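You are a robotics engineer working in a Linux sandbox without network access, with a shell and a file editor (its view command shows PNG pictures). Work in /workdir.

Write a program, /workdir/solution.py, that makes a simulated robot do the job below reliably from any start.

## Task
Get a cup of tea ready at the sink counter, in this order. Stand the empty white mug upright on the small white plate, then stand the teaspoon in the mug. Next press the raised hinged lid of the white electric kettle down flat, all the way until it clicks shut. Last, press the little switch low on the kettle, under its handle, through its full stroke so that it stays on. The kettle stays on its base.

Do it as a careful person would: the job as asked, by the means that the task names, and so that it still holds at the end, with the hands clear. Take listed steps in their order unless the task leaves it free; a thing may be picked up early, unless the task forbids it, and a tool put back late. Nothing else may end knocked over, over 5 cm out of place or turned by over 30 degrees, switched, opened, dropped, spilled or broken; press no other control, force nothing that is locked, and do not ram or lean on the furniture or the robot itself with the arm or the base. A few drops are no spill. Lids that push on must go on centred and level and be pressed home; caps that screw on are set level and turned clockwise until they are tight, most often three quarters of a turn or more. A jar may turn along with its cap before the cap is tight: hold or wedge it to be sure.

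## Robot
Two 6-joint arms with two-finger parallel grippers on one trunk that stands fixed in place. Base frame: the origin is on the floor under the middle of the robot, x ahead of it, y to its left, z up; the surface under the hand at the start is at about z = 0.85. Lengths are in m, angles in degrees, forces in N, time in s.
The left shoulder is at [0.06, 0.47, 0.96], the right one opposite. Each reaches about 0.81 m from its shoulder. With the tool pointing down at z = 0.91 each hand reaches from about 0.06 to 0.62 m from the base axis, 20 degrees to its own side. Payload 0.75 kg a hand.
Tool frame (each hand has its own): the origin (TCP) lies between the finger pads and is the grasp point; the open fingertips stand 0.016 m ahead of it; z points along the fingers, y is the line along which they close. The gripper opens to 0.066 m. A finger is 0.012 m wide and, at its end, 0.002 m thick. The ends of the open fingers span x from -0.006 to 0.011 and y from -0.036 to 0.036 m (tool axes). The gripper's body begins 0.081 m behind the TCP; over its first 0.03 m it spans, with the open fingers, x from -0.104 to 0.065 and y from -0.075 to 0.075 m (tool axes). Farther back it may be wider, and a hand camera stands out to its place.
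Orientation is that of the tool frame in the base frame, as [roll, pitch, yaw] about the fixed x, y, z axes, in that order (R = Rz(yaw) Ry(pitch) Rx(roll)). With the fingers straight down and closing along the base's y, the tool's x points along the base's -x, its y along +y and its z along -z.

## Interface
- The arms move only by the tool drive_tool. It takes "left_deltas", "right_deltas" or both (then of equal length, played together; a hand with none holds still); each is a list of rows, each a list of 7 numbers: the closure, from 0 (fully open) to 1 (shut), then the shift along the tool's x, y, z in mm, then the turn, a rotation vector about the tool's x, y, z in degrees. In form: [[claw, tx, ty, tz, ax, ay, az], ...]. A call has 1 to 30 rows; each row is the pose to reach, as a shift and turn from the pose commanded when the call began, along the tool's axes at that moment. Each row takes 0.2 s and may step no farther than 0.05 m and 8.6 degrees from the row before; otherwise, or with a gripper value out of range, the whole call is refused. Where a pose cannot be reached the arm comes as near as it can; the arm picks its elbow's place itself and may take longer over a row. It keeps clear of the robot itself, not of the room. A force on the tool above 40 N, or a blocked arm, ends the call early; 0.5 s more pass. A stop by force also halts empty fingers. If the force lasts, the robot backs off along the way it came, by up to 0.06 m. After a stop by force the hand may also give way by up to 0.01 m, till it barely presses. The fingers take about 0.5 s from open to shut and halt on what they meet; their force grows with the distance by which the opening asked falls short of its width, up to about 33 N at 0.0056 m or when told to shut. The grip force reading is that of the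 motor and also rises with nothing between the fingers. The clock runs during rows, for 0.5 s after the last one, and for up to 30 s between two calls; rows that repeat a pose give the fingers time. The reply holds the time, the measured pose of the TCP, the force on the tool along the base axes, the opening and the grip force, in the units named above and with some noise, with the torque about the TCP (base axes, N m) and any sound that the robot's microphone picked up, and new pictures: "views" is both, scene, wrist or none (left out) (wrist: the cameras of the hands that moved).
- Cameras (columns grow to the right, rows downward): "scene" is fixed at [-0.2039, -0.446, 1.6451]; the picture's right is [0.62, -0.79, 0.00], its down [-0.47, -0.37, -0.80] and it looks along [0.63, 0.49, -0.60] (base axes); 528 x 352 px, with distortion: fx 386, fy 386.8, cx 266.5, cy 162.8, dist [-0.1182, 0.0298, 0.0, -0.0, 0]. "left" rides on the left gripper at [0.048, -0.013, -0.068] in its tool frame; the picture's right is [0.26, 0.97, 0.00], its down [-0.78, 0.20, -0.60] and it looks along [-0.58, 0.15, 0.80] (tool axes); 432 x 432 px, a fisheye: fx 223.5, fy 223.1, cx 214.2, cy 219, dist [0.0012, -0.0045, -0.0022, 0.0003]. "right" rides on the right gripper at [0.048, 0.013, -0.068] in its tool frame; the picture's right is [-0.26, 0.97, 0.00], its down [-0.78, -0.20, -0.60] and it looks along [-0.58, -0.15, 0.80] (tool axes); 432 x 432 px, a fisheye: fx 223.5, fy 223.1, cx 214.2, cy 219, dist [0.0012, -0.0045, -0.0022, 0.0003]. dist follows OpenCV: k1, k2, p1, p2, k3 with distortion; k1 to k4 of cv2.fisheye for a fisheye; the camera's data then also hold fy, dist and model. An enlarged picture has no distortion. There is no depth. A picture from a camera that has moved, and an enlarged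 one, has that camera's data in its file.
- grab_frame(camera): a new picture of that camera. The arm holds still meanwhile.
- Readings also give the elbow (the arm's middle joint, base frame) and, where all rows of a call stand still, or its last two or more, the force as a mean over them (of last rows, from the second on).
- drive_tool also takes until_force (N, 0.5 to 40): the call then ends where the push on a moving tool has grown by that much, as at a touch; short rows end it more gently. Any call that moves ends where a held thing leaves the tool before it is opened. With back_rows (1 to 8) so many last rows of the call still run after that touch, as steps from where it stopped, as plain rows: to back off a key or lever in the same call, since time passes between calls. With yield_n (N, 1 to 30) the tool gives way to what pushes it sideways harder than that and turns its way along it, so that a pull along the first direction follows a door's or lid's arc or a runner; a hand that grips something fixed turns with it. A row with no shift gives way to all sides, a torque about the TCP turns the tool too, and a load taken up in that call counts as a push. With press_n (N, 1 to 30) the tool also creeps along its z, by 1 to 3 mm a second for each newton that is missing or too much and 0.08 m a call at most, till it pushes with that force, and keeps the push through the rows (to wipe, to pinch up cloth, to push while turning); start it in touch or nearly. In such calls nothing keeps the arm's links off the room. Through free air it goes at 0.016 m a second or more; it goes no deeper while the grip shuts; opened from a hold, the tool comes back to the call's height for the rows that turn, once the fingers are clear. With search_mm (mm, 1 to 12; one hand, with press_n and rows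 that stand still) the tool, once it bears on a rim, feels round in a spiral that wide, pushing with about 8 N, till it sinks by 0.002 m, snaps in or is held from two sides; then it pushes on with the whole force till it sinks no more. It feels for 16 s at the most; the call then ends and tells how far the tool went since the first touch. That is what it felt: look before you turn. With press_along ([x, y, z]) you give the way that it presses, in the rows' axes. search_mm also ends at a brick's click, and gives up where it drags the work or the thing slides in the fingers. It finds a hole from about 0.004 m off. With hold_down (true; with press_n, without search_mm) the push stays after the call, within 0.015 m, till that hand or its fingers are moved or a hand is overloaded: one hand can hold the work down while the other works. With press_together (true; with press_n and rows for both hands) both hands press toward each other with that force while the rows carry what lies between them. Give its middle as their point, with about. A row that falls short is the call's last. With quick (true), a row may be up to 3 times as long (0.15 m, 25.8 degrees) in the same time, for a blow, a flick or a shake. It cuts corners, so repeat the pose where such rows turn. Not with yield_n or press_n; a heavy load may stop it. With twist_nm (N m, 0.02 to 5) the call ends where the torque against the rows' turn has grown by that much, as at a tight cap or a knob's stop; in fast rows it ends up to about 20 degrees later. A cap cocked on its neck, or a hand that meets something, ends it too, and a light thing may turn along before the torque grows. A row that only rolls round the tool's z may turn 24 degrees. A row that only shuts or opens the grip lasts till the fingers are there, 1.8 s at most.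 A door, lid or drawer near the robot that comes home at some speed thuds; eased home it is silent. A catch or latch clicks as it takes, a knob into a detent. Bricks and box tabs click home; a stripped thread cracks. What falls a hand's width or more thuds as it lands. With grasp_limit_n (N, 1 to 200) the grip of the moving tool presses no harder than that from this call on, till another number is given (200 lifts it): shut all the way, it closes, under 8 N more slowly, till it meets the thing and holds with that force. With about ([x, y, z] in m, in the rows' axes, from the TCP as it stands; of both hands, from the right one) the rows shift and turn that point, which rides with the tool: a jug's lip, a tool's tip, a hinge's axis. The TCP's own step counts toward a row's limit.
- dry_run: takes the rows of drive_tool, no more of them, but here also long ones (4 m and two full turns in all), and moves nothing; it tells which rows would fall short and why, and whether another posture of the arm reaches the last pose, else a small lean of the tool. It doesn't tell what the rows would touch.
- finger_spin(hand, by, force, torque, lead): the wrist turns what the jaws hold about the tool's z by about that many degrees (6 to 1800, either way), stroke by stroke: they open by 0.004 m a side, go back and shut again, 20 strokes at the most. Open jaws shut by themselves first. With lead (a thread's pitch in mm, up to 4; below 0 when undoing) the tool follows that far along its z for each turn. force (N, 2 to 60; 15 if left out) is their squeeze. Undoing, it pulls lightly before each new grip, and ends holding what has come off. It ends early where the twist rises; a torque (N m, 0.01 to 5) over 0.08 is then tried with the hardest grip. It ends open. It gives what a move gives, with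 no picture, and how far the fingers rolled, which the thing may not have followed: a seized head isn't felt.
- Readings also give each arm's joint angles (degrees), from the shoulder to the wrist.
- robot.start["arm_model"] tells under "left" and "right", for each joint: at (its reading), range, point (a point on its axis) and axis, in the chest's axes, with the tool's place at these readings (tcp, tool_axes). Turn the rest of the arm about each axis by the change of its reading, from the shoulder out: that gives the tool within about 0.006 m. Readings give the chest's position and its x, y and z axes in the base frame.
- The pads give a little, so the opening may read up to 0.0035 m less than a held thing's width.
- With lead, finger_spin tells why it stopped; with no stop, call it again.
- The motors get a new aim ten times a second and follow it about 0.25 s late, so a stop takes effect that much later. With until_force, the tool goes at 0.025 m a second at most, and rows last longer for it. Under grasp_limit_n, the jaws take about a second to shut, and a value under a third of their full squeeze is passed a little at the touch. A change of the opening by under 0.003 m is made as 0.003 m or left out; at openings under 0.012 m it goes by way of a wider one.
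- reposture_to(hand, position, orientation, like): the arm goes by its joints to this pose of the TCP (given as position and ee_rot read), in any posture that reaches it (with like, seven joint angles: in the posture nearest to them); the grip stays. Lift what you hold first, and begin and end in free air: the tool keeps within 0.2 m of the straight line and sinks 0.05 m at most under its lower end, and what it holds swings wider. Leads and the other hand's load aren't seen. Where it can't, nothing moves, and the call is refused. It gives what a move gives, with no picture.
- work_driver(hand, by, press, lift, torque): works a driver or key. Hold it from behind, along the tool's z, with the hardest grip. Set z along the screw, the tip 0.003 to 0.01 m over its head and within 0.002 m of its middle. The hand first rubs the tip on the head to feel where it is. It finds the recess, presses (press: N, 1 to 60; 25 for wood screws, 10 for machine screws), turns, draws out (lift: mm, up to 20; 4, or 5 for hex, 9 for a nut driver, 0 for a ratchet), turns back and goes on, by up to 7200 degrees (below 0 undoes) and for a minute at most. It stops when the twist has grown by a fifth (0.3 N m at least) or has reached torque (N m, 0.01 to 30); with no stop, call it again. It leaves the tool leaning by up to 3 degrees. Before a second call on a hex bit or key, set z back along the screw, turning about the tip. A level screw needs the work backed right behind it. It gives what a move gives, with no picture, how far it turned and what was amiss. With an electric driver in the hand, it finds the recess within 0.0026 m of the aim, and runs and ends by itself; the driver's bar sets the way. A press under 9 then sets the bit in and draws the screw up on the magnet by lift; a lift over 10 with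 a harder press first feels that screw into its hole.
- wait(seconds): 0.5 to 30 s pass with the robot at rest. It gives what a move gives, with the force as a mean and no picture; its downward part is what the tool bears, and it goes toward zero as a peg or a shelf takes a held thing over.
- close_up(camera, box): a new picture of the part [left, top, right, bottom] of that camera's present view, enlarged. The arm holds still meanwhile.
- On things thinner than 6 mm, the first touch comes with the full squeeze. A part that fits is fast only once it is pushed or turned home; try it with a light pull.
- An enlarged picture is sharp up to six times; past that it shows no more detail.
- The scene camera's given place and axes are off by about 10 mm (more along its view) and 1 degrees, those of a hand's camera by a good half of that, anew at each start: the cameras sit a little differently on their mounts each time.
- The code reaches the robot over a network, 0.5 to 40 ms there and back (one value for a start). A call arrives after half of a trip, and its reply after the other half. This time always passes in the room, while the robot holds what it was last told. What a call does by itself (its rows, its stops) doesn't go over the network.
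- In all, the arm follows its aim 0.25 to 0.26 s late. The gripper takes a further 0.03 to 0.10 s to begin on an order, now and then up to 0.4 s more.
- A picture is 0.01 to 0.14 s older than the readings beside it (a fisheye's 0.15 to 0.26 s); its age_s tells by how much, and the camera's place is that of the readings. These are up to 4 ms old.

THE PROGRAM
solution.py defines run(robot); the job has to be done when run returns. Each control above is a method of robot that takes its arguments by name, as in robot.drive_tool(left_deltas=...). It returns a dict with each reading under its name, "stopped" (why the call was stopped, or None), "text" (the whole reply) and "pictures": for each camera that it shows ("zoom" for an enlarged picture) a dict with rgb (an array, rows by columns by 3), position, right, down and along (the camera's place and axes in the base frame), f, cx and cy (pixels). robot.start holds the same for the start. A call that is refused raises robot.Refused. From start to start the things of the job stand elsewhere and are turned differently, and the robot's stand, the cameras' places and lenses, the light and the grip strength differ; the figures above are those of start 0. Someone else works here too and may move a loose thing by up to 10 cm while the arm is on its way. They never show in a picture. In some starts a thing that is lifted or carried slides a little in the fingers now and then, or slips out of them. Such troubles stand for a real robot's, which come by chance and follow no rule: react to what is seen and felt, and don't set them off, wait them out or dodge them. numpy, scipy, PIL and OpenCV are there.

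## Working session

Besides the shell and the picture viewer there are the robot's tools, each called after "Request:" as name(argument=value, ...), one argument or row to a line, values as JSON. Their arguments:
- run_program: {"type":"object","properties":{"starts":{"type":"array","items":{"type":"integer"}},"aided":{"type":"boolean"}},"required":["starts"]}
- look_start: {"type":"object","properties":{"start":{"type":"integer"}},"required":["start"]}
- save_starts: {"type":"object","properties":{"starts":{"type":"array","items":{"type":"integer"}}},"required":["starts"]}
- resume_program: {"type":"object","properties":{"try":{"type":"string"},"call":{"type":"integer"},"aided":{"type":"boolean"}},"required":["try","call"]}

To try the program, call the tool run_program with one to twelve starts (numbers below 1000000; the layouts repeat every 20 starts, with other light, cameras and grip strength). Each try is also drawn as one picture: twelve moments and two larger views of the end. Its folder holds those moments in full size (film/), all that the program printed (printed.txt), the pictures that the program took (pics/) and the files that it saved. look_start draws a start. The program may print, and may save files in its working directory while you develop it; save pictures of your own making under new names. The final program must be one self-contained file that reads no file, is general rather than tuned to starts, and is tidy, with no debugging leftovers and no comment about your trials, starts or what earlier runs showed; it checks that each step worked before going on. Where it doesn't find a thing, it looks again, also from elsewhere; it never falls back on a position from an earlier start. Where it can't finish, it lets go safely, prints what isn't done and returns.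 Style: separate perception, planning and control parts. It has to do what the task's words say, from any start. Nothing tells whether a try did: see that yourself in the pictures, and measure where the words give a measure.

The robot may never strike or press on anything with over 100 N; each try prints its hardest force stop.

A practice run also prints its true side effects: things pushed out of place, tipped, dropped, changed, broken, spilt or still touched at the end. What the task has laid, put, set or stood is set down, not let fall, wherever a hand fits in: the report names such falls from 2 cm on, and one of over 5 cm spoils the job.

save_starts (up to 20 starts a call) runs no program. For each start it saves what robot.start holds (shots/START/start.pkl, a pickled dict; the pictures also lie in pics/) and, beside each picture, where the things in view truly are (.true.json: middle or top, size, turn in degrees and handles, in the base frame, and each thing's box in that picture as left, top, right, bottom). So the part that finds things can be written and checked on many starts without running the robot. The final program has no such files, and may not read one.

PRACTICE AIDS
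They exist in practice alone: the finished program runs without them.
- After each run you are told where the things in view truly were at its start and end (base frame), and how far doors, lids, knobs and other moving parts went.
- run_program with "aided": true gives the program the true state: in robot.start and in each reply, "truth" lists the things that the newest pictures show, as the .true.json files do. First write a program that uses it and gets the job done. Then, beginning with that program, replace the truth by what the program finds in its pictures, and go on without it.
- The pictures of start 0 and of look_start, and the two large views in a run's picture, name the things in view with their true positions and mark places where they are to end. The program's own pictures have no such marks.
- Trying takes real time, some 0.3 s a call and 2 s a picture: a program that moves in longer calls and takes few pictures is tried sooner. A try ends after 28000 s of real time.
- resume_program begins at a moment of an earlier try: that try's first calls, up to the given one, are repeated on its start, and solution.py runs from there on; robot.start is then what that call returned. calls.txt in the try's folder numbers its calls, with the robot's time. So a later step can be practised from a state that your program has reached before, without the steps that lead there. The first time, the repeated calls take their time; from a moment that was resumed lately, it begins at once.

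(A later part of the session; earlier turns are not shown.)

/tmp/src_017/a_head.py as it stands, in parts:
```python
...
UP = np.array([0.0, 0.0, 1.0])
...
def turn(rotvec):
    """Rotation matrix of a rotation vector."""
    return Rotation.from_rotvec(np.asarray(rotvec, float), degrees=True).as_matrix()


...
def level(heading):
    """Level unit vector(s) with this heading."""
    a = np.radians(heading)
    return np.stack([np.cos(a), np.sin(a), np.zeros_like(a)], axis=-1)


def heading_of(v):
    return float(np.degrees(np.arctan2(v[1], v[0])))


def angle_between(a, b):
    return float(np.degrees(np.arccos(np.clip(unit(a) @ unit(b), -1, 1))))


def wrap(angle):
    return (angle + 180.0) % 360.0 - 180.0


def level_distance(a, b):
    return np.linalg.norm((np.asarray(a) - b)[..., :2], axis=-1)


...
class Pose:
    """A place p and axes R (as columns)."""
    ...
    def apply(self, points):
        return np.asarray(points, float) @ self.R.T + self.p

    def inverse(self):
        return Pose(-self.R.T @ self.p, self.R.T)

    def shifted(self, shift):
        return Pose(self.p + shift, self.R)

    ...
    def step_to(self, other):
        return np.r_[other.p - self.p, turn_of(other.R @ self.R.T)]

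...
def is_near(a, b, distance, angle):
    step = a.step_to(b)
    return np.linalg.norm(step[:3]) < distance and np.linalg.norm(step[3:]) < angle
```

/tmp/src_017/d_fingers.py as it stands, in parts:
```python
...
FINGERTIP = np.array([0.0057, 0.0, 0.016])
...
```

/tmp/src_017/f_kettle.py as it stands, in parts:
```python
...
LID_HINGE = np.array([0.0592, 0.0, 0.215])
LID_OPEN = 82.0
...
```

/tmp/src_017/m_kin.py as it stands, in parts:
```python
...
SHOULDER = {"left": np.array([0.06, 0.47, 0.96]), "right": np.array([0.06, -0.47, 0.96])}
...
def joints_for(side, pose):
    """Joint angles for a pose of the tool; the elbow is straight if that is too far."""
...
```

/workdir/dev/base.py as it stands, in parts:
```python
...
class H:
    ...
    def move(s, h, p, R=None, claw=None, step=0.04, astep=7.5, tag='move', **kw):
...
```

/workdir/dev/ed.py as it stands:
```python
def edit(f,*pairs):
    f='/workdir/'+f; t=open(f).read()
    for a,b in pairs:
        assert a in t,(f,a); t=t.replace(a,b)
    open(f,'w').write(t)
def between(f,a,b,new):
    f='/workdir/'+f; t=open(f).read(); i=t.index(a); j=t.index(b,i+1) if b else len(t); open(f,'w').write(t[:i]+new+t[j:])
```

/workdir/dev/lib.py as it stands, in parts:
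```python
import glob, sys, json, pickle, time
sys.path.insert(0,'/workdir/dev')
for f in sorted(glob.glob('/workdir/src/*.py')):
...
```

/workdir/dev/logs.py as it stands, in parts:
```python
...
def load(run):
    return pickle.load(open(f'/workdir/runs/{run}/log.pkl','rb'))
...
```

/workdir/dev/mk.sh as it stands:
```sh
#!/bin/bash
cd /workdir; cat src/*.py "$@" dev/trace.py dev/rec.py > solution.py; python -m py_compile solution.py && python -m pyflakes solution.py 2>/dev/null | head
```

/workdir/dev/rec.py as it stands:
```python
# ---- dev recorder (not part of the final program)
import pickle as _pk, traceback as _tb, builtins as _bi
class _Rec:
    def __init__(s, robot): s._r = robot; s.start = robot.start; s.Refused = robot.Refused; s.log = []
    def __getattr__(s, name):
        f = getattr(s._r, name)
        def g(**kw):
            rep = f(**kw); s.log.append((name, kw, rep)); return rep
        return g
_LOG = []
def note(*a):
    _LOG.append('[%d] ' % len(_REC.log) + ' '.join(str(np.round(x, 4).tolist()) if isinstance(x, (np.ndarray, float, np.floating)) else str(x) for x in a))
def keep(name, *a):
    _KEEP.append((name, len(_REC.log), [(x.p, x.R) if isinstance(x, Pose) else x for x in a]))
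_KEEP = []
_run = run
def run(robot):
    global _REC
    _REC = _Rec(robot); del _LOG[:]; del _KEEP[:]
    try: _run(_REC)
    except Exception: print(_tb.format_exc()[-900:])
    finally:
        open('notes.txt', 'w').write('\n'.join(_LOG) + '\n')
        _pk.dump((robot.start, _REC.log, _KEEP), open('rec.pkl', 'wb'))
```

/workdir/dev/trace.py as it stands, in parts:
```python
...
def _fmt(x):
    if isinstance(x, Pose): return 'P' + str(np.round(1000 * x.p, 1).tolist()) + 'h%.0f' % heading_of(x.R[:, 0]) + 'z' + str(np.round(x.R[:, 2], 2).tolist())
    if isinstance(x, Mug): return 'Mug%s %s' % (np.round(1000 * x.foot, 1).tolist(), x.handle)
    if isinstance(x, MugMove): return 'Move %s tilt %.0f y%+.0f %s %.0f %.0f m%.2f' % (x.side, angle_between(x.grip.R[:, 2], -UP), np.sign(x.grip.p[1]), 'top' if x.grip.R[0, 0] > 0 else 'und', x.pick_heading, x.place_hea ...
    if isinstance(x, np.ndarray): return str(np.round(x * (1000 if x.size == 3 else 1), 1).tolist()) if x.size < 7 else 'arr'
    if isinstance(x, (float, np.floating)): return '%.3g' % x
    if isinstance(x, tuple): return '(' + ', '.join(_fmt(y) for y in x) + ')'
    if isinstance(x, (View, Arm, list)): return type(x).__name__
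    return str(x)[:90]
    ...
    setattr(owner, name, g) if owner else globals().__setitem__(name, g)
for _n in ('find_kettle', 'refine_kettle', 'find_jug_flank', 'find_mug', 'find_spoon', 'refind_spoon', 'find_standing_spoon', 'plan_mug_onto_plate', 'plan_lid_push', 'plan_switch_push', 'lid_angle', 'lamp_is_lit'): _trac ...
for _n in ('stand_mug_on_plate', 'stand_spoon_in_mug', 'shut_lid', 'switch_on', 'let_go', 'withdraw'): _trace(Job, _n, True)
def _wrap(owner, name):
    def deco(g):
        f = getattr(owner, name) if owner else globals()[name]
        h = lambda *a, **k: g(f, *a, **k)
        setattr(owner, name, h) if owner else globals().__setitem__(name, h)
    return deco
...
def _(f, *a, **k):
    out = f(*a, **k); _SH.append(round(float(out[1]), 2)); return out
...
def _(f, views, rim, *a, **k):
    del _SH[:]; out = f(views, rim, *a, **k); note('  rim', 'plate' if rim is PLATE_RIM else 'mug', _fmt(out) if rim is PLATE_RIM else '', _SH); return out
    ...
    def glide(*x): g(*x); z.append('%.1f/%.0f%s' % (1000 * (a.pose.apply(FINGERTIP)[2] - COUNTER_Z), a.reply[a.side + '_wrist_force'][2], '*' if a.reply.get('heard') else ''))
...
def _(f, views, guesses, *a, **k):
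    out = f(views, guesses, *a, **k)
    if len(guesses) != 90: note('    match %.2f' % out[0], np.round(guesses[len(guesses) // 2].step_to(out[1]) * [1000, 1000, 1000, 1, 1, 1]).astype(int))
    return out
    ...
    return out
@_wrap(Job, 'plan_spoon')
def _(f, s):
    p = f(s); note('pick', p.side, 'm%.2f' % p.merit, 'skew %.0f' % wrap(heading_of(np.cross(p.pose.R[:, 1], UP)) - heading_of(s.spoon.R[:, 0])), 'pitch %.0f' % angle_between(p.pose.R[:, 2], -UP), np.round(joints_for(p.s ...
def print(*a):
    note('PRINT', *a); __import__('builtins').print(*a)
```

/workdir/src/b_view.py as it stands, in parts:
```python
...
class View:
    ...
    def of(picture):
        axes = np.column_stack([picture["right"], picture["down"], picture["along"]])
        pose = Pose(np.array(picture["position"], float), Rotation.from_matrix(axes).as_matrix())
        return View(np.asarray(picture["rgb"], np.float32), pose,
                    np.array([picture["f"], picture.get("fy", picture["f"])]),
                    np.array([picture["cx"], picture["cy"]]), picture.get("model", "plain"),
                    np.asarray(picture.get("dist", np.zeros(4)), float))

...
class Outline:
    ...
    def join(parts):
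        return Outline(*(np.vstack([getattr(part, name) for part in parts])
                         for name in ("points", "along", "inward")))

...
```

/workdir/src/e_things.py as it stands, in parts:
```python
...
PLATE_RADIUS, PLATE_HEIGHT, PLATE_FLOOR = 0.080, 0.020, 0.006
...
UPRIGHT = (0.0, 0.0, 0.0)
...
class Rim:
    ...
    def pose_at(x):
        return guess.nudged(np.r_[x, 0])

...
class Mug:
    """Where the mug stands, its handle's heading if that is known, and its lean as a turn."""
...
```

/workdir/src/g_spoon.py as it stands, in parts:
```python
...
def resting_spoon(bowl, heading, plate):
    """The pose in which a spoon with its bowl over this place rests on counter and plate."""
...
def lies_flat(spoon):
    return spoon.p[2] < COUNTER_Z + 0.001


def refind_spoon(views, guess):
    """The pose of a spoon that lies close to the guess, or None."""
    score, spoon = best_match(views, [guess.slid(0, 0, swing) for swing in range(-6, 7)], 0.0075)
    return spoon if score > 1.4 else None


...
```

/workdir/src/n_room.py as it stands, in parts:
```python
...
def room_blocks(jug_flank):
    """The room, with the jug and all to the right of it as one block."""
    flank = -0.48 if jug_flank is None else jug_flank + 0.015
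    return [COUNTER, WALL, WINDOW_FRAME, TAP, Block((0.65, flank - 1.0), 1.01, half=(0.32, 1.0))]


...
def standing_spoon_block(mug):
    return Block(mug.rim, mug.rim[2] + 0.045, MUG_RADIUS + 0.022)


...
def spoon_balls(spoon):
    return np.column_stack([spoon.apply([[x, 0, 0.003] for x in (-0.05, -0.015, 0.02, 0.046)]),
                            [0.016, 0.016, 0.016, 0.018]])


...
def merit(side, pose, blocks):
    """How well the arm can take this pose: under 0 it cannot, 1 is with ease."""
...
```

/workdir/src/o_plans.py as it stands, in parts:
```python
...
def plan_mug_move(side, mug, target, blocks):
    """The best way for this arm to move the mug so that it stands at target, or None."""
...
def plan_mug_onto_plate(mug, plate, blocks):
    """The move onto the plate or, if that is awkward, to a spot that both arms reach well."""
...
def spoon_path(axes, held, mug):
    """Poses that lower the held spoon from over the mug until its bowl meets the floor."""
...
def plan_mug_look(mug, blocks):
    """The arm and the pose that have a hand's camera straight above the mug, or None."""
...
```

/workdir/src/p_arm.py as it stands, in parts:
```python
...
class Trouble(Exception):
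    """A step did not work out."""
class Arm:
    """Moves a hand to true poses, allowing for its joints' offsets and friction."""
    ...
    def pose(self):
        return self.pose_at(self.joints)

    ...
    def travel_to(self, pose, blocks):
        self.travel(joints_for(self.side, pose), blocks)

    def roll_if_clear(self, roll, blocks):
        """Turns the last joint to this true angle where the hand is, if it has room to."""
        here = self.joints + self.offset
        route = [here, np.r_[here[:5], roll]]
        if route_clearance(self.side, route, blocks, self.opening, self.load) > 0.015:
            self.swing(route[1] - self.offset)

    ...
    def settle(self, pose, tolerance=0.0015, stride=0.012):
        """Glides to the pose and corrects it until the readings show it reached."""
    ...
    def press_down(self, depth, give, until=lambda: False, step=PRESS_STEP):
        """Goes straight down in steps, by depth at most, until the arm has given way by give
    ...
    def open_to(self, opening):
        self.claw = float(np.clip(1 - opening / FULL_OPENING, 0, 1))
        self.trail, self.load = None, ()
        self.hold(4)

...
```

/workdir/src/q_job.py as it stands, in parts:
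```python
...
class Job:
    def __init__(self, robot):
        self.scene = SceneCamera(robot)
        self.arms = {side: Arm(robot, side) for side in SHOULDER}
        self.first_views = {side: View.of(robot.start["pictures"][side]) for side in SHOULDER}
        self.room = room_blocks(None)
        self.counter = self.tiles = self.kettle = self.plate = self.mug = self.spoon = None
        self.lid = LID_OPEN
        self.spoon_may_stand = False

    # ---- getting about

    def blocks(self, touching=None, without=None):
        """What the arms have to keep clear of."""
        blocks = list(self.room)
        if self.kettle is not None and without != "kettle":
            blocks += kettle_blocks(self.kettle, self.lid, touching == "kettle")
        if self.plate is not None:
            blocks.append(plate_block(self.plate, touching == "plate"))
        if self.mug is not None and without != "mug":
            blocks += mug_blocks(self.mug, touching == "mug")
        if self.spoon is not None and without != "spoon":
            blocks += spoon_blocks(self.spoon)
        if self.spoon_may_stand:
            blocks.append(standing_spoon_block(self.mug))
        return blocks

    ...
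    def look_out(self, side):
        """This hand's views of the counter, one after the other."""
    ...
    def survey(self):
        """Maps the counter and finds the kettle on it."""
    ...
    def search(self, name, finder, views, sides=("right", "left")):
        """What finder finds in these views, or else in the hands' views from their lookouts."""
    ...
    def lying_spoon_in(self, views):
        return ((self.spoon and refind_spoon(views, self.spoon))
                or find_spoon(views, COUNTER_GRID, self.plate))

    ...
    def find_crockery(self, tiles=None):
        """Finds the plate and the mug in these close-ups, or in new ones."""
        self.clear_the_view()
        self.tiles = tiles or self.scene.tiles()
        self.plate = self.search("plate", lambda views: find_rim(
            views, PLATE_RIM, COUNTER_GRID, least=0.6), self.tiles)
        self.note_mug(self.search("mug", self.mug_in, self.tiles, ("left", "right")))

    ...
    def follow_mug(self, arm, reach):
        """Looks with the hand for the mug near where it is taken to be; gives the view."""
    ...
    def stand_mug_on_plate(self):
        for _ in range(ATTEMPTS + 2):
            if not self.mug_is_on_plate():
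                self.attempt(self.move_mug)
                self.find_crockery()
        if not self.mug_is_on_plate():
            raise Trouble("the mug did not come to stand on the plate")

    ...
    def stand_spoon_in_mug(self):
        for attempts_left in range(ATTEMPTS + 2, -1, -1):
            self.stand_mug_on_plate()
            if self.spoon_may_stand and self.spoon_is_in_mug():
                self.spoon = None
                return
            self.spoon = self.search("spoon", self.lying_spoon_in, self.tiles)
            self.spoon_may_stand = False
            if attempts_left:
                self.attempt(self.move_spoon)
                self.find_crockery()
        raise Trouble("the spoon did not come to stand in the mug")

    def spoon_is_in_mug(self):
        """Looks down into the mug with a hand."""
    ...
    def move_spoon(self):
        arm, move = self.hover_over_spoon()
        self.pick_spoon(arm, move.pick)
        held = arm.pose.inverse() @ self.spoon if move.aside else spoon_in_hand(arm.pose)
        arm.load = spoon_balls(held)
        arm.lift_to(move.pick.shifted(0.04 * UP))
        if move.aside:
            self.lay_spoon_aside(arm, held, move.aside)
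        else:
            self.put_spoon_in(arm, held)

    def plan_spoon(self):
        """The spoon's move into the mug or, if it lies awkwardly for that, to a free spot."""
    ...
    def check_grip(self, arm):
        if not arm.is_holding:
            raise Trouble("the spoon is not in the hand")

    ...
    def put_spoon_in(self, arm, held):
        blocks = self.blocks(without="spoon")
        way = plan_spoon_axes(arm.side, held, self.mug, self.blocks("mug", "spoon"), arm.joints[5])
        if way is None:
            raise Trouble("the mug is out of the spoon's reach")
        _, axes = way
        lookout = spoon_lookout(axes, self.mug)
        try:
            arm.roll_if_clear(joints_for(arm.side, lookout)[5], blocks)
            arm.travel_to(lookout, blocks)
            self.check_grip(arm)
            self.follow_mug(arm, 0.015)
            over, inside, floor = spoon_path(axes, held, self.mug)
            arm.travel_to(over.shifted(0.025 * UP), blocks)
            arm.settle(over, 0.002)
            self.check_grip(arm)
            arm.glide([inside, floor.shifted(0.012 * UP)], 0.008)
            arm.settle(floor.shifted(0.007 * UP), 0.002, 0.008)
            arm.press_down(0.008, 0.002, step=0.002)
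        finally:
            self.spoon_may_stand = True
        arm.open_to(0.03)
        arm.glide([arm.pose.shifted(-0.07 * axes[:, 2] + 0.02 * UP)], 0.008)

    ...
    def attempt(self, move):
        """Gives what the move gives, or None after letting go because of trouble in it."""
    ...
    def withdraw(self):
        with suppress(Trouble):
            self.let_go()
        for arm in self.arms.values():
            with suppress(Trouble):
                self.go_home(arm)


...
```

```bash
cd /workdir && cat > /tmp/e2.py <<'E'
import sys; sys.path.insert(0,'/workdir/dev')
from ed import *
edit('src/q_job.py',
('        self.spoon_may_stand = False\n\n    # ---- getting','\n    # ---- getting'),
('''        if self.spoon_may_stand:
            blocks.append(standing_spoon_block(self.mug))
''','''        if self.spoon is None and self.mug is not None and without not in ("mug", "spoon"):
            blocks.append(standing_spoon_block(self.mug))
'''),
('''            if self.spoon_may_stand and self.spoon_is_in_mug():
                self.spoon = None
                return
            self.spoon = self.search("spoon", self.lying_spoon_in, self.tiles)
            self.spoon_may_stand = False
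''','''            self.spoon = self.spoon and refind_spoon(self.tiles, self.spoon)
            if self.spoon is None:
                if self.spoon_is_in_mug():
                    return
                self.spoon = self.search("spoon", self.lying_spoon_in, self.tiles)
'''),
('''        arm.load = spoon_balls(held)
        arm.lift_to''','''        arm.load, self.spoon = spoon_balls(held), None
        arm.lift_to'''),
('''        try:
            arm.roll_if_clear(joints_for(arm.side, lookout)[5], blocks)
            arm.travel_to(lookout, blocks)
            self.check_grip(arm)
            self.follow_mug(arm, 0.015)
            over, inside, floor = spoon_path(axes, held, self.mug)
            arm.travel_to(over.shifted(0.025 * UP), blocks)
            arm.settle(over, 0.002)
            self.check_grip(arm)
            arm.glide([inside, floor.shifted(0.012 * UP)], 0.008)
            arm.settle(floor.shifted(0.007 * UP), 0.002, 0.008)
            arm.press_down(0.008, 0.002, step=0.002)
        finally:
            self.spoon_may_stand = True
''','''        arm.roll_if_clear(joints_for(arm.side, lookout)[5], blocks)
        arm.travel_to(lookout, blocks)
        self.check_grip(arm)
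        self.follow_mug(arm, 0.015)
        over, inside, floor = spoon_path(axes, held, self.mug)
        arm.travel_to(over.shifted(0.025 * UP), blocks)
        arm.settle(over, 0.002)
        self.check_grip(arm)
        arm.glide([inside, floor.shifted(0.012 * UP)], 0.008)
        arm.settle(floor.shifted(0.007 * UP), 0.002, 0.008)
        arm.press_down(0.008, 0.002, step=0.002)
'''),
('''        """What the arms have to keep clear of."""''','''        """What the arms have to keep clear of. A spoon not seen lying may stand in the mug."""'''))
edit('dev/trace.py',("'find_standing_spoon', ","'find_leaning_mug', 'mug_clutter', 'plan_mug_look', "),
("return 'Mug%s %s' % (np.round(1000 * x.foot, 1).tolist(), x.handle)","return 'Mug%s %s %s' % (np.round(1000 * x.foot, 1).tolist(), x.handle, '' if x.lean == UPRIGHT else np.round(x.lean))"),
("if len(guesses) != 90:","if len(guesses) < 60:"),
("p = f(s); note('pick', p.side, 'm%.2f' % p.merit, 'skew %.0f' % wrap(heading_of(np.cross(p.pose.R[:, 1], UP)) - heading_of(s.spoon.R[:, 0])), 'pitch %.0f' % angle_between(p.pose.R[:, 2], -UP), np.round(joints_for(p.side, p.pose))); return p",
 "p = f(s); note('pick', p.side, 'at %.0f' % (62.5 - 1000 * s.spoon.inverse().apply(p.pick.apply(FINGERTIP))[0]), 'skew %.0f' % wrap(heading_of(np.cross(p.pick.R[:, 1], UP)) - heading_of(s.spoon.R[:, 0])), 'pitch %.0f' % angle_between(p.pick.R[:, 2], -UP), np.round(joints_for(p.side, p.pick)), 'aside', _fmt(p.aside)); return p"),
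("@_wrap(Job, 'plan_spoon')","@_wrap(Job, 'spoon_is_in_mug')\ndef _(f, s):\n    out = f(s); keep('inmug', s.mug.foot, out); return out\n@_wrap(Job, 'plan_spoon')"))
E
python /tmp/e2.py
cat > dev/lint.py <<'E'
import ast,sys,builtins,re,glob
src=''.join(open(f).read() for f in sorted(glob.glob('/workdir/src/*.py'))); T=ast.parse(src)
defs=[]; used=set(); stored=set(dir(builtins))
for n in ast.walk(T):
    if isinstance(n,(ast.FunctionDef,ast.ClassDef)): defs.append(n.name); stored.add(n.name)
    if isinstance(n,ast.Name): (used if isinstance(n.ctx,ast.Load) else stored).add(n.id)
    if isinstance(n,ast.Attribute) and isinstance(n.ctx,ast.Load): used.add('.'+n.attr)
    if isinstance(n,ast.arg): stored.add(n.arg)
    if isinstance(n,ast.alias): defs.append(n.asname or n.name); stored.add(n.asname or n.name)
    if isinstance(n,ast.ExceptHandler) and n.name: stored.add(n.name)
for n in T.body:
    if isinstance(n,ast.Assign): defs+=[m.id for t in n.targets for m in ast.walk(t) if isinstance(m,ast.Name)]
print('unused',[d for d in defs if d not in used and '.'+d not in used and not d.startswith('__') and d!='run'])
print('undefined',[u for u in used if u[0]!='.' and u not in stored])
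for f in ast.walk(T):
    if isinstance(f,ast.FunctionDef):
        ld={n.id for n in ast.walk(f) if isinstance(n,ast.Name) and isinstance(n.ctx,ast.Load)}
        st={n.id for n in ast.walk(f) if isinstance(n,ast.Name) and isinstance(n.ctx,ast.Store)}|{a.arg for a in f.args.args}
        if st-ld-{'_','self'}: print('unused in',f.name,st-ld-{'_','self'})
print('long',[i for i,l in enumerate(src.split('\n'),1) if len(l)>100], len(src.split('\n')),'lines')
E
python dev/lint.py
cat > dev/t14.py <<'E'
exec(open('/workdir/dev/lib.py').read())
def layout(n):
    T={}
    for f in glob.glob(f'/workdir/shots/{n}/pics/*.true.json'):
        j=json.load(open(f)); j=j if isinstance(j,list) else j.get('things',j); T.update({t['name']:t for t in j})
    m=T['white mug']; mug=Mug((np.array(m['centre'])-0.0193*level(float(m['yaw'])))*[1,1,0]+.85*UP,float(m['yaw']))
    plate=np.array(T['small enamel plate']['centre'])*[1,1,0]+.85*UP
    K=Pose(np.array(T['kettle lid']['pivot'])-turn([0,0,-80])@LID_HINGE,turn([0,0,-80]))
    s=T['teaspoon']; return mug,plate,K,Pose(np.array(s['centre'])*[1,1,0]+.85*UP,turn([0,0,s['yaw']]))
def job_for(n):
    mug,plate,K,sp=layout(n); J=Job.__new__(Job); J.room=room_blocks(K.p[1]-.48); J.kettle=K; J.plate=plate; J.mug=mug; J.spoon=sp; J.lid=LID_OPEN; return J
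if __name__=='__main__':
  for n in range(20):
    J=job_for(n); mug=J.mug; m=plan_mug_onto_plate(J.mug,J.plate,J.blocks(without='mug'))
    d='none' if m is None else f"{m.side[0]} m {m.merit:.2f} relay {level_distance(m.target,J.plate):.2f}"
    J.mug=Mug(J.plate+PLATE_FLOOR*UP,None)
    try: p=J.plan_spoon()
    except Trouble as t: print(n,t); continue
    sp=J.spoon; J.spoon=None; look=plan_mug_look(J.mug,J.blocks())
    print(n,J.plate[:2],d,'|',p.side[0],'skew %.0f pitch %.0f'%(wrap(heading_of(np.cross(p.pick.R[:,1],UP))-heading_of(sp.R[:,0])),angle_between(p.pick.R[:,2],-UP)),p.aside is not None,look and (look[0],joints_for(*look).round(),round(merit(*look,J.blocks()),2)))
E
time python dev/t14.py
```

```text
unused []
undefined []
long [508, 536, 772, 863, 966, 998, 1057, 1090, 1150, 1221, 1713, 1833] 2276 lines
0 [ 0.354 -0.099] l m 0.59 relay 0.00 | r skew 0 pitch 0 False ('right', array([  56.,    8.,   88.,   -6.,   71., -155.]), 1.0)
1 [ 0.355 -0.099] l m 0.59 relay 0.00 | r skew 16 pitch 0 False ('right', array([  55.,    8.,   88.,   -6.,   71., -155.]), 1.0)
2 [ 0.355 -0.184] l m 0.88 relay 0.18 | r skew 0 pitch 0 False ('right', array([  49.,   -4.,  102.,   -7.,   68., -154.]), 1.0)
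3 [ 0.356 -0.017] l m 0.88 relay 0.00 | r skew 0 pitch 0 False ('left', array([ -53.,   33.,   50.,  -11.,   87., -135.]), 1.0)
4 [ 0.353 -0.049] l m 0.86 relay 0.00 | r skew 0 pitch 0 False ('right', array([ 52.,  16.,  77.,   6.,  74., 155.]), 0.98)
5 [0.355 0.035] l m 0.88 relay 0.00 | r skew 0 pitch 0 False ('left', array([ -52.,   18.,   73.,   -6.,   75., -156.]), 0.96)
6 [ 0.354 -0.073] l m 0.73 relay 0.00 | r skew 0 pitch 0 False ('right', array([  57.,   12.,   83.,   -6.,   72., -155.]), 1.0)
7 [ 0.352 -0.018] l m 0.85 relay 0.00 | r skew 0 pitch 0 False ('left', array([ -53.,   33.,   50.,  -11.,   87., -135.]), 1.0)
8 [ 0.357 -0.065] l m 0.77 relay 0.00 | r skew 0 pitch 0 False ('right', array([ 50.,  13.,  80.,   6.,  73., 155.]), 0.99)
9 [0.355 0.026] l m 0.88 relay 0.00 | r skew 0 pitch 0 False ('left', array([ -50.,   23.,   65.,  -11.,   81., -133.]), 1.0)
10 [ 0.354 -0.145] l m 0.88 relay 0.17 | r skew -24 pitch 0 False ('right', array([  52.,    1.,   96.,   -7.,   69., -154.]), 1.0)
11 [ 0.364 -0.107] l m 0.59 relay 0.00 | r skew 0 pitch 0 False ('right', array([  54.,    8.,   88.,   -6.,   71., -155.]), 1.0)
12 [ 0.353 -0.096] l m 0.59 relay 0.00 | r skew 0 pitch 0 False ('right', array([  56.,    8.,   88.,   -6.,   71., -155.]), 1.0)
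13 [ 0.354 -0.002] l m 0.88 relay 0.00 | r skew 0 pitch 0 False ('left', array([ -52.,   29.,   56.,  -11.,   84., -134.]), 1.0)
14 [ 0.348 -0.089] l m 0.73 relay 0.00 | r skew 0 pitch 0 False ('right', array([  57.,    9.,   87.,   -6.,   71., -155.]), 1.0)
15 [ 0.352 -0.174] l m 0.88 relay 0.17 | r skew 0 pitch 0 False ('right', array([  50.,   -3.,  101.,   -7.,   68., -154.]), 1.0)
16 [ 0.357 -0.027] l m 0.88 relay 0.00 | r skew 0 pitch 0 False ('left', array([ -53.,   36.,   45.,  -11.,   89., -135.]), 1.0)
17 [ 0.351 -0.144] l m 0.88 relay 0.17 | r skew 0 pitch 0 False ('right', array([  53.,    1.,   97.,   -7.,   69., -154.]), 1.0)
18 [0.356 0.02 ] l m 0.88 relay 0.00 | r skew 0 pitch 0 False ('left', array([ -50.,   25.,   63.,  -11.,   82., -133.]), 1.0)
19 [ 0.36  -0.179] l m 0.59 relay 0.18 | r skew -16 pitch 0 False ('right', array([  49.,   -3.,  101.,   -7.,   68., -154.]), 1.0)
real	0m17.970s
user	0m17.720s
sys	0m0.094s
```

```bash
cd /workdir && cat > dev/drop.py <<'E'
# ---- dev only: lets go of things in mid-carry, to practise the recovery
_MODE = 'MODE'
_rng = None
def _truth(name):
    for _, _, r in _REC.log[::-1]:
        for t in r.get('truth') or []:
            if t['name'] == name: return t
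def _tell(job):
    for name in ('teaspoon', 'white mug', 'small enamel plate'):
        t = _truth(name); keep('truth', name, t)
        if t and name != ('white mug' if _MODE == 'spoon' else 'teaspoon'): note('TRUTH', name, t['centre'], t.get('yaw'), t.get('tilt'), t.get('foot_top_z'))
def _spoon_drops(job):
    job.stand_mug_on_plate()
    follow = Arm.follow; state = {}
    def f(a, path):
        if len(a.load) and 'd' in state:
            for k, q in enumerate(path):
                if level_distance(a.pose_at(q).apply(a.load[2][:3]), job.plate) < state['d']:
                    del state['d']; follow(a, path[:k + 1]); a.open_to(0.03); raise Trouble('dev drop')
        follow(a, path)
    Arm.follow = f
    put = Job.put_spoon_in
    def g(s, *a):
        if state.setdefault('n', 0) < 4: state['n'] += 1; state['d'] = _rng.uniform(0.055, 0.13)
        try: put(s, *a)
        finally: state.pop('d', None)
    Job.put_spoon_in = g
    for k in range(11):
        job.find_crockery(); keep('tiles', job.plate, job.mug.foot); _tell(job)
        job.spoon = None
        if k == 0 or level_distance(_truth('teaspoon')['centre'], job.mug.foot) < 0.035:
            job.spoon_is_in_mug()
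            if k: break
        t = _truth('teaspoon'); true = resting_spoon(np.array(t['centre']) + 0.0445 * level(t['yaw']), t['yaw'], job.plate)
        seen = job.lying_spoon_in(job.tiles)
        note('SPOON', 'true', _fmt(true), 'seen', seen and np.round(true.step_to(seen) * [1000, 1000, 1000, 1, 1, 1]))
        if not lies_flat(true):
            for v in job.look_out('right'): keep('lookout')
        job.spoon = seen if seen and is_near(seen, true, 0.02, 15) else true
        job.attempt(job.move_spoon)
def _mug_drops(job):
    job.stand_mug_on_plate()
    down = Job.set_mug_down
    def drop(s, arm, move, held):
        arm.open_to(0.02); s.mug = Mug(move.target); raise Trouble('dev drop')
    plan = plan_mug_onto_plate
    def anywhere(mug, plate, blocks):
        for _ in range(6):
            target = plate + _rng.uniform(0.035, 0.105) * level(_rng.uniform(40, 150) * _rng.choice([1, 1, -1]))
            moves = [m for m in (plan_mug_move(side, mug, target, blocks) for side in SHOULDER) if m]
            if moves:
                best = max(moves, key=lambda m: m.merit); note('to', _fmt(best), _fmt(target - plate)); state['m'] = best; return best
    state = {}
    Job.set_mug_down = drop; globals()['plan_mug_onto_plate'] = anywhere
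    for k in range(5):
        job.attempt(job.move_mug)
        try: job.find_crockery()
        finally: keep('tiles', job.plate, job.mug.foot); _tell(job)
    Job.set_mug_down = down; globals()['plan_mug_onto_plate'] = plan
    job.stand_mug_on_plate(); _tell(job)
def run(robot):
    global _rng
    _rng = np.random.default_rng(int(1e5 * abs(robot.start['pictures']['scene']['position'][0])))
    job = Job(robot); job.survey()
    try: (_spoon_drops if _MODE == 'spoon' else _mug_drops)(job)
    except Trouble as t: print('ended:', t)
    job.withdraw()
E
sed "s/'MODE'/'spoon'/" dev/drop.py > /tmp/drop_spoon.py; sed "s/'MODE'/'mug'/" dev/drop.py > /tmp/drop_mug.py; bash dev/mk.sh /tmp/drop_spoon.py
```

```text
(no output)
```

Request:
run_program(
  starts=[928,916,902],
  aided=true,
)

```text
start 928: the program ran to its end; ended at 659 s after 383 calls; force stops 0; side effects: none; picture: runs/018_start928/film.png
truly, at the start (base frame, m): white mug middle [0.546, 0.112, 0.889], turned -163.0 degrees; small enamel plate middle [0.357, -0.065, 0.859], turned -45.0 degrees; teaspoon middle [0.476, -0.234, 0.853], turned -32.0 degrees; grounds mug top [0.564, 0.117, 0.856], turned -163.0 degrees; kettle lid middle [0.593, -0.125, 1.119], turned to 82.0 degrees (shut 0.0, open 82.0); kettle switch middle [0.602, -0.177, 0.889], turned to 0.0 degrees (shut 0.0, open 14.0); water jug middle [0.416, -0.6, 0.925], turned 0.0 degrees; sponge middle [0.281, -0.379, 0.87]; sink tap middle [0.603, 0.46, 1.053], turned to 0.0 degrees (shut 0.0, open 120.0); immersion heater middle [0.448, -0.48, 0.867], turned 180.0 degrees; coffee bean jar lid middle [0.26, -0.76, 0.964], turned -90.0 degrees; coffee bean jar middle [0.26, -0.76, 0.909], turned -90.0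 degrees; sink blind winder middle [0.652, -0.426, 1.344], turned to 0.0 degrees (shut 0.0, open 1440.0); immersion heater plug middle [0.688, -0.55, 1.0], turned -90.0 degrees; kettle base plug middle [0.688, -0.36, 1.0], turned -90.0 degrees; immersion heater switch middle [0.67, -0.66, 0.993], turned to -0.0 degrees (shut 0.0, open 55.0)
truly, at the end (base frame, m): white mug middle [0.339, -0.06, 0.894], turned 174.0 degrees; small enamel plate middle [0.357, -0.065, 0.859], turned -45.0 degrees; teaspoon middle [0.287, -0.15, 0.857], turned -33.0 degrees; grounds mug top [0.358, -0.062, 0.861], turned 174.0 degrees; kettle lid middle [0.593, -0.125, 1.119], turned to 82.0 degrees (shut 0.0, open 82.0); kettle switch middle [0.602, -0.177, 0.889], turned to 0.0 degrees (shut 0.0, open 14.0); water jug middle [0.416, -0.6, 0.925], turned 0.0 degrees; sponge middle [0.281, -0.379, 0.87]; sink tap middle [0.603, 0.46, 1.053], turned to 0.0 degrees (shut 0.0, open 120.0); immersion heater middle [0.448, -0.48, 0.867], turned 180.0 degrees; coffee bean jar lid middle [0.26, -0.76, 0.964], turned -90.0 degrees; sink blind winder middle [0.652, -0.426, 1.344], turned to 0.0 degrees (shut 0.0, open 1440.0); coffee bean jar middle [0.26, -0.76, 0.909], turned -90.0 degrees; immersion heater plug middle [0.688, -0.55, 1.0], turned -90.0 degrees; kettle base plug middle [0.688, -0.36, 1.0], turned -90.0 degrees; immersion heater switch middle [0.67, -0.66, 0.993], turned to -0.0 degrees (shut 0.0, open 55.0)
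truly, parts that move: kettle lid turns from 0 (shut) to 82 (open) degrees: 82 at the start, 82 to 82 on the way, 82 at the end; kettle switch turns from 0 (shut) to 14 (open) degrees: 0 at the start, 0 to 0 on the way, 0 at the end; sink tap turns from 0 (shut) to 120 (open) degrees: 0 at the start, 0 to 0 on the way, 0 at the end; sink blind winder turns from 0 (shut) to 1440 (open) degrees: 0 at the start, 0 to 0 on the way, 0 at the end; immersion heater switch turns from 0 (shut) to 55 (open) degrees: -0 at the start, -0 to -0 on the way, -0 at the end; coffee mill crank turns from 0 (shut) to 360 (open) degrees: 0 at the start, 0 to 0 on the way, 0 at the end
Beginning this step again, because dev drop.
Beginning this step again, because the right arm met something, or lost what it held.
Beginning this step again, because the spoon is not where it was.
Beginning this step again, because the spoon is not where it was.
Beginning this step again, because the spoon is not where it was.
Beginning this step again, because the spoon is not where it was.
Beginning this step again, because the spoon is not where it was.
Beginning this step again, because the spoon is not where it was.
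Beginning this step again, because the spoon is not where it was.
Beginning this step again, because the spoon is not where it was.
Beginning this step again, because the spoon is not where it was.

start 916: the program ran to its end; ended at 608 s after 412 calls; force stops 0; side effects: none; picture: runs/018_start916/film.png
truly, at the start (base frame, m): white mug middle [0.42, 0.252, 0.889], turned -23.0 degrees; small enamel plate middle [0.357, -0.027, 0.859], turned -116.0 degrees; teaspoon middle [0.411, -0.251, 0.853], turned 12.0 degrees; kettle lid middle [0.593, -0.075, 1.119], turned to 82.0 degrees (shut 0.0, open 82.0); water jug middle [0.416, -0.55, 0.925], turned 0.0 degrees; coffee bean jar lid middle [0.26, -0.71, 0.964], turned -90.0 degrees; sponge middle [0.281, -0.329, 0.87]; sink tap middle [0.603, 0.51, 1.053], turned to 0.0 degrees (shut 0.0, open 120.0); immersion heater middle [0.448, -0.43, 0.867], turned 180.0 degrees; coffee bean jar middle [0.26, -0.71, 0.909], turned -90.0 degrees; sink blind winder middle [0.652, -0.376, 1.344], turned to 0.0 degrees (shut 0.0, open 1440.0); immersion heater plug middle [0.688, -0.5, 1.0], turned -90.0 degrees; ground coffee jar lid middle [0.25, -0.82, 0.934], turned -90.0 degrees; immersion heater switch middle [0.67, -0.61, 0.993], turned to -0.0 degrees (shut 0.0, open 55.0); kettle base plug middle [0.688, -0.31, 1.0], turned -90.0 degrees; ground coffee jar middle [0.25, -0.82, 0.894], turned -90.0 degrees
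truly, at the end (base frame, m): white mug middle [0.369, -0.035, 0.894], turned -50.0 degrees; small enamel plate middle [0.357, -0.023, 0.859], turned -115.0 degrees; teaspoon middle [0.356, -0.005, 0.911], turned -88.0 degrees; grounds mug top [0.357, -0.02, 0.861], turned -50.0 degrees; kettle lid middle [0.593, -0.075, 1.119], turned to 82.0 degrees (shut 0.0, open 82.0); kettle switch middle [0.602, -0.127, 0.889], turned to 0.0 degrees (shut 0.0, open 14.0); water jug middle [0.416, -0.55, 0.925], turned 0.0 degrees; coffee bean jar lid middle [0.26, -0.71, 0.964], turned -90.0 degrees; sink tap middle [0.603, 0.51, 1.053], turned to 0.0 degrees (shut 0.0, open 120.0); sponge middle [0.281, -0.329, 0.87]; immersion heater middle [0.448, -0.43, 0.867], turned 180.0 degrees; coffee bean jar middle [0.26, -0.71, 0.909], turned -90.0 degrees; sink blind winder middle [0.652, -0.376, 1.344], turned to 0.0 degrees (shut 0.0, open 1440.0); immersion heater plug middle [0.688, -0.5, 1.0], turned -90.0 degrees; ground coffee jar lid middle [0.25, -0.82, 0.934], turned -90.0 degrees; immersion heater switch middle [0.67, -0.61, 0.993], turned to -0.0 degrees (shut 0.0, open 55.0)
truly, parts that move: kettle lid turns from 0 (shut) to 82 (open) degrees: 82 at the start, 82 to 82 on the way, 82 at the end; sink tap turns from 0 (shut) to 120 (open) degrees: 0 at the start, 0 to 0 on the way, 0 at the end; sink blind winder turns from 0 (shut) to 1440 (open) degrees: 0 at the start, 0 to 0 on the way, 0 at the end; immersion heater switch turns from 0 (shut) to 55 (open) degrees: -0 at the start, -0 to -0 on the way, -0 at the end; kettle switch turns from 0 (shut) to 14 (open) degrees: 0 at the start, 0 to 0 on the way, 0 at the end
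Beginning this step again, because dev drop.
Beginning this step again, because dev drop.
Beginning this step again, because dev drop.
Beginning this step again, because dev drop.

start 902: the program ran to its end; ended at 881 s after 500 calls; force stops 0; side effects: none; picture: runs/018_start902/film.png
truly, at the start (base frame, m): white mug middle [0.502, 0.073, 0.889], turned -69.0 degrees; small enamel plate middle [0.355, -0.184, 0.859], turned 158.0 degrees; teaspoon middle [0.499, -0.387, 0.853], turned 96.0 degrees; grounds mug top [0.495, 0.09, 0.856], turned -69.0 degrees; kettle lid middle [0.593, -0.175, 1.119], turned to 82.0 degrees (shut 0.0, open 82.0); kettle switch middle [0.602, -0.227, 0.889], turned to 0.0 degrees (shut 0.0, open 14.0); sponge middle [0.281, -0.429, 0.87]; water jug middle [0.416, -0.65, 0.925], turned 0.0 degrees; sink tap middle [0.603, 0.41, 1.053], turned to 0.0 degrees (shut 0.0, open 120.0); immersion heater middle [0.448, -0.53, 0.867], turned 180.0 degrees; coffee bean jar lid middle [0.26, -0.81, 0.964], turned -90.0 degrees; sink blind winder middle [0.652, -0.476, 1.344], turned to 0.0 degrees (shut 0.0, open 1440.0); kettle base plug middle [0.688, -0.41, 1.0], turned -90.0 degrees; immersion heater plug middle [0.688, -0.6, 1.0], turned -90.0 degrees; coffee bean jar middle [0.26, -0.81, 0.909], turned -90.0 degrees
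truly, at the end (base frame, m): white mug middle [0.359, -0.2, 0.894], turned -85.0 degrees; small enamel plate middle [0.356, -0.184, 0.859], turned 158.0 degrees; teaspoon middle [0.293, -0.253, 0.856], turned 136.0 degrees; grounds mug top [0.358, -0.181, 0.861], turned -85.0 degrees; kettle lid middle [0.593, -0.175, 1.119], turned to 82.0 degrees (shut 0.0, open 82.0); kettle switch middle [0.602, -0.227, 0.889], turned to 0.0 degrees (shut 0.0, open 14.0); sponge middle [0.281, -0.429, 0.87]; water jug middle [0.416, -0.65, 0.925], turned 0.0 degrees; sink tap middle [0.603, 0.41, 1.053], turned to 0.0 degrees (shut 0.0, open 120.0); immersion heater middle [0.448, -0.53, 0.867], turned 180.0 degrees; sink blind winder middle [0.652, -0.476, 1.344], turned to 0.0 degrees (shut 0.0, open 1440.0); coffee bean jar lid middle [0.26, -0.81, 0.964], turned -90.0 degrees; kettle base plug middle [0.688, -0.41, 1.0], turned -90.0 degrees; immersion heater plug middle [0.688, -0.6, 1.0], turned -90.0 degrees; coffee bean jar middle [0.26, -0.81, 0.909], turned -90.0 degrees
truly, parts that move: kettle lid turns from 0 (shut) to 82 (open) degrees: 82 at the start, 82 to 82 on the way, 82 at the end; kettle switch turns from 0 (shut) to 14 (open) degrees: 0 at the start, 0 to 0 on the way, 0 at the end; sink tap turns from 0 (shut) to 120 (open) degrees: 0 at the start, 0 to 0 on the way, 0 at the end; sink blind winder turns from 0 (shut) to 1440 (open) degrees: 0 at the start, 0 to 0 on the way, 0 at the end
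Beginning this step again, because the spoon is not where it was.
Beginning this step again, because the spoon is not where it was.
Beginning this step again, because dev drop.
Beginning this step again, because dev drop.
Beginning this step again, because dev drop.
Beginning this step again, because dev drop.
Beginning this step again, because the spoon is not where it was.
Beginning this step again, because the spoon is not where it was.
Beginning this step again, because the spoon is not where it was.
Beginning this step again, because the spoon is not where it was.
```

```bash
cd /workdir && for r in 928 916 902; do echo == $r; grep -E 'TRUTH teasp|SPOON|pick |PRINT|clutter|!!|press ' runs/018_start$r/notes.txt | cut -c1-170 | awk '{k=$0; sub(/^\[[0-9]+\] /,"",k); if(!(k in s))print; s[k]=1}' | head -44; done
```

```text
== 928
[81] press 65.3 65.6/-0 61.8/8 61.9/12
[94] TRUTH teaspoon [0.476, -0.234, 0.853] -32.0 0 [0.85, 0.857]
[102] mug_clutter 0.179
[102] SPOON true P[476.0, -234.0, 850.0]h-32z[0.0, -0.0, 1.0] seen [-5.0, -3.0, 0.0, 0.0, 0.0, -4.0]
[102] pick right at 103 skew 0 pitch 0 [34.0, 27.0, 89.0, -0.0, 64.0, 70.0] aside None
[125] press 4.6 1.5/6 0.3/11 0.2/12 0.2/16
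[134] PRINT Beginning this step again, because dev drop.
[143] TRUTH teaspoon [0.285, -0.16, 0.856] -48.0 173 [0.847, 0.865]
[143] SPOON true P[285.0, -160.0, 850.0]h-48z[0.0, -0.0, 1.0] seen [-2.0, -3.0, 0.0, 0.0, 0.0, -1.0]
[143] pick right at 103 skew 16 pitch 0 [59.0, 16.0, 108.0, -0.0, 56.0, 92.0] aside None
[168] press 4.2 0.8/5 0.6/13 0.6/18
[170] !! None stopped in row 7 (right hand): the held thing left the tool; the commanded pose is now the measured one
[170] PRINT Beginning this step again, because the right arm met something, or lost what it held.
[179] TRUTH teaspoon [0.287, -0.15, 0.857] -33.0 176 [0.85, 0.864]
[179] SPOON true P[287.0, -150.0, 850.0]h-33z[0.0, -0.0, 1.0] seen [4.0, -2.0, 0.0, 0.0, 0.0, -4.0]
[179] pick right at 103 skew 40 pitch 16 [67.0, 13.0, 113.0, -19.0, 48.0, 76.0] aside None
[193] PRINT Beginning this step again, because the spoon is not where it was.
[273] SPOON true P[287.0, -150.0, 850.0]h-33z[0.0, -0.0, 1.0] seen [3.0, -1.0, 0.0, 0.0, 0.0, -4.0]
[273] pick right at 103 skew 40 pitch 16 [67.0, 14.0, 113.0, -19.0, 48.0, 77.0] aside None
== 916
[83] press 66.1 63.1/2 61.8/5 59.4/6 59.6/12
[99] TRUTH teaspoon [0.411, -0.251, 0.853] 12.0 0 [0.85, 0.857]
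[105] mug_clutter 0.216
[105] SPOON true P[411.0, -251.0, 850.0]h12z[0.0, 0.0, 1.0] seen [0.0, -2.0, 0.0, 0.0, 0.0, -1.0]
[105] pick right at 103 skew 0 pitch 0 [34.0, 15.0, 110.0, -0.0, 56.0, 23.0] aside None
[125] press 4.8 2.4/6 0.4/6 -0.4/11 -0.5/16
[135] PRINT Beginning this step again, because dev drop.
[141] TRUTH teaspoon [0.37, -0.121, 0.853] -5.0 178 [0.848, 0.858]
[141] SPOON true P[370.0, -121.0, 850.0]h-5z[0.0, -0.0, 1.0] seen None
[141] pick right at 115 skew -165 pitch 15 [60.0, 18.0, 107.0, -16.0, 47.0, -120.0] aside P[298.2, -197.1, 864.0]h10z[0.25, 0.04, -0.97]
[165] press 4.6 1.5/6 1.2/12 1.1/18
[178] press 27.8 25.8/2 23.6/-1 20.4/1 16.9/6 12.9/7 9.0/7 5.3/7 4.5/10
[186] TRUTH teaspoon [0.366, -0.179, 0.854] 10.0 180 [0.85, 0.858]
[186] SPOON true P[366.0, -179.0, 850.0]h10z[0.0, 0.0, 1.0] seen [-2.0, -1.0, 0.0, 0.0, 0.0, 6.0]
[186] pick right at 103 skew 0 pitch 0 [46.0, 16.0, 108.0, -0.0, 56.0, 30.0] aside None
[191] pick right at 103 skew 0 pitch 0 [47.0, 15.0, 108.0, -0.0, 56.0, 37.0] aside None
[213] press 4.3 1.8/7 -0.4/10 -0.6/18 -0.5/21
[229] TRUTH teaspoon [0.304, -0.15, 0.856] -43.0 177 [0.85, 0.862]
[229] SPOON true P[304.0, -150.0, 850.0]h-43z[0.0, -0.0, 1.0] seen [-4.0, 1.0, 0.0, 0.0, 0.0, 2.0]
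[229] pick right at 103 skew 0 pitch 0 [58.0, 18.0, 104.0, -0.0, 58.0, 99.0] aside None
[247] press 5.1 2.5/6 0.0/7 -0.5/10 -0.5/14
[259] TRUTH teaspoon [0.352, -0.143, 0.863] -94.0 171 [0.85, 0.876]
[259] SPOON true P[352.0, -143.0, 860.7]h-94z[-0.02, -0.23, 0.97] seen [-1.0, 0.0, 0.0, -0.0, -0.0, 2.0]
[268] pick right at 55 skew 0 pitch 0 [47.0, 21.0, 97.0, -0.0, 62.0, 139.0] aside P[359.7, -209.3, 866.9]h88z[-0.01, -0.23, -0.97]
[288] press 13.7 9.8/7 6.7/7 2.9/7
[301] press 29.8 26.7/5 23.1/5 18.0/2 13.4/4 9.0/6 4.6/5 0.6/8 0.5/19
[308] TRUTH teaspoon [0.361, -0.197, 0.853] -93.0 178 [0.848, 0.858]
[308] SPOON true P[361.0, -197.0, 850.0]h-93z[0.0, -0.0, 1.0] seen [-1.0, 3.0, 0.0, 0.0, 0.0, -2.0]
[308] pick right at 103 skew 0 pitch 8 [43.0, 20.0, 103.0, 7.0, 52.0, 134.0] aside None
[335] press 4.6 3.0/4 3.0/3 1.1/1 0.4/14 0.5/10
[351] TRUTH teaspoon [0.313, -0.121, 0.856] -25.0 178 [0.85, 0.862]
[351] SPOON true P[313.0, -121.0, 850.0]h-25z[0.0, -0.0, 1.0] seen [-6.0, 0.0, 0.0, 0.0, 0.0, 3.0]
[351] pick right at 103 skew 0 pitch 0 [59.0, 21.0, 100.0, -0.0, 59.0, 81.0] aside None
[373] press 6.2 3.4/6 -0.5/2 -0.5/16 -0.5/17
[391] press 112.8 112.8/8
[398] TRUTH teaspoon [0.356, -0.005, 0.911] -88.0 131 [0.861, 0.96]
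[408] mug_clutter 0.782
== 902
[74] press 56.2 53.6/3 52.3/6 52.2/14
[136] press 68.0 64.0/4 61.5/10 61.6/14 61.6/15
[151] TRUTH teaspoon [0.499, -0.387, 0.853] 96.0 0 [0.85, 0.857]
[160] mug_clutter 0.202
[160] SPOON true P[499.0, -387.0, 850.0]h96z[0.0, 0.0, 1.0] seen [-5.0, -4.0, 0.0, 0.0, 0.0, -1.0]
[160] pick right at 103 skew 0 pitch 0 [6.0, 24.0, 95.0, 0.0, 61.0, -89.0] aside None
[172] PRINT Beginning this step again, because the spoon is not where it was.
[235] press 3.7 1.5/6 0.2/7 0.2/12 0.2/11
[247] PRINT Beginning this step again, because dev drop.
[257] TRUTH teaspoon [0.255, -0.192, 0.853] 104.0 0 [0.85, 0.857]
[257] SPOON true P[255.0, -192.0, 850.0]h104z[0.0, 0.0, 1.0] seen [149.0, 599.0, 0.0, -0.0, -0.0, -117.0]
[257] pick right at 115 skew 165 pitch 0 [47.0, 2.0, 127.0, -0.0, 50.0, 138.0] aside P[472.6, -381.6, 866.0]h89z[-0.0, -0.0, -1.0]
[283] press 5.1 3.0/6 1.7/14 1.8/21 1.8/25
[292] press 24.1 17.1/1 16.9/6
[302] TRUTH teaspoon [0.481, -0.328, 0.853] 89.0 0 [0.85, 0.857]
[302] SPOON true P[481.0, -328.0, 850.0]h89z[0.0, 0.0, 1.0] seen [-4.0, -4.0, 0.0, 0.0, 0.0, -1.0]
[302] pick right at 103 skew 0 pitch 0 [14.0, 22.0, 98.0, 0.0, 60.0, -74.0] aside None
[328] press 4.9 2.6/6 -0.2/8 -0.2/6 -0.2/15
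[335] !! thud None
[344] TRUTH teaspoon [0.389, -0.319, 0.853] 134.0 0 [0.85, 0.857]
[344] SPOON true P[389.0, -319.0, 850.0]h134z[0.0, 0.0, 1.0] seen [-3.0, -4.0, 0.0, 0.0, 0.0, -1.0]
[344] pick right at 103 skew 8 pitch 0 [19.0, 13.0, 113.0, 0.0, 55.0, -122.0] aside None
[372] press 3.9 1.5/5 0.1/7 -0.1/17 -0.1/16
[392] TRUTH teaspoon [0.194, -0.237, 0.85] 112.0 22 [0.833, 0.866]
[392] SPOON true P[194.0, -237.0, 850.0]h112z[0.0, 0.0, 1.0] seen [210.0, 644.0, 0.0, -0.0, -0.0, -125.0]
[392] pick right at 103 skew 0 pitch 0 [54.0, -7.0, 138.0, 0.0, 48.0, -58.0] aside None
[400] pick right at 103 skew 0 pitch 0 [53.0, -8.0, 140.0, 0.0, 48.0, -59.0] aside None
[418] press 4.1 0.9/8 0.8/23 0.9/29
[437] TRUTH teaspoon [0.293, -0.253, 0.856] 136.0 177 [0.85, 0.863]
[437] SPOON true P[293.0, -253.0, 850.0]h136z[0.0, 0.0, 1.0] seen [109.0, 660.0, 0.0, -0.0, -0.0, -148.0]
[437] pick right at 103 skew -40 pitch 24 [22.0, 3.0, 131.0, 34.0, 45.0, -99.0] aside None
[454] SPOON true P[293.0, -253.0, 850.0]h136z[0.0, 0.0, 1.0] seen [111.0, 660.0, 0.0, -0.0, -0.0, -149.0]
```

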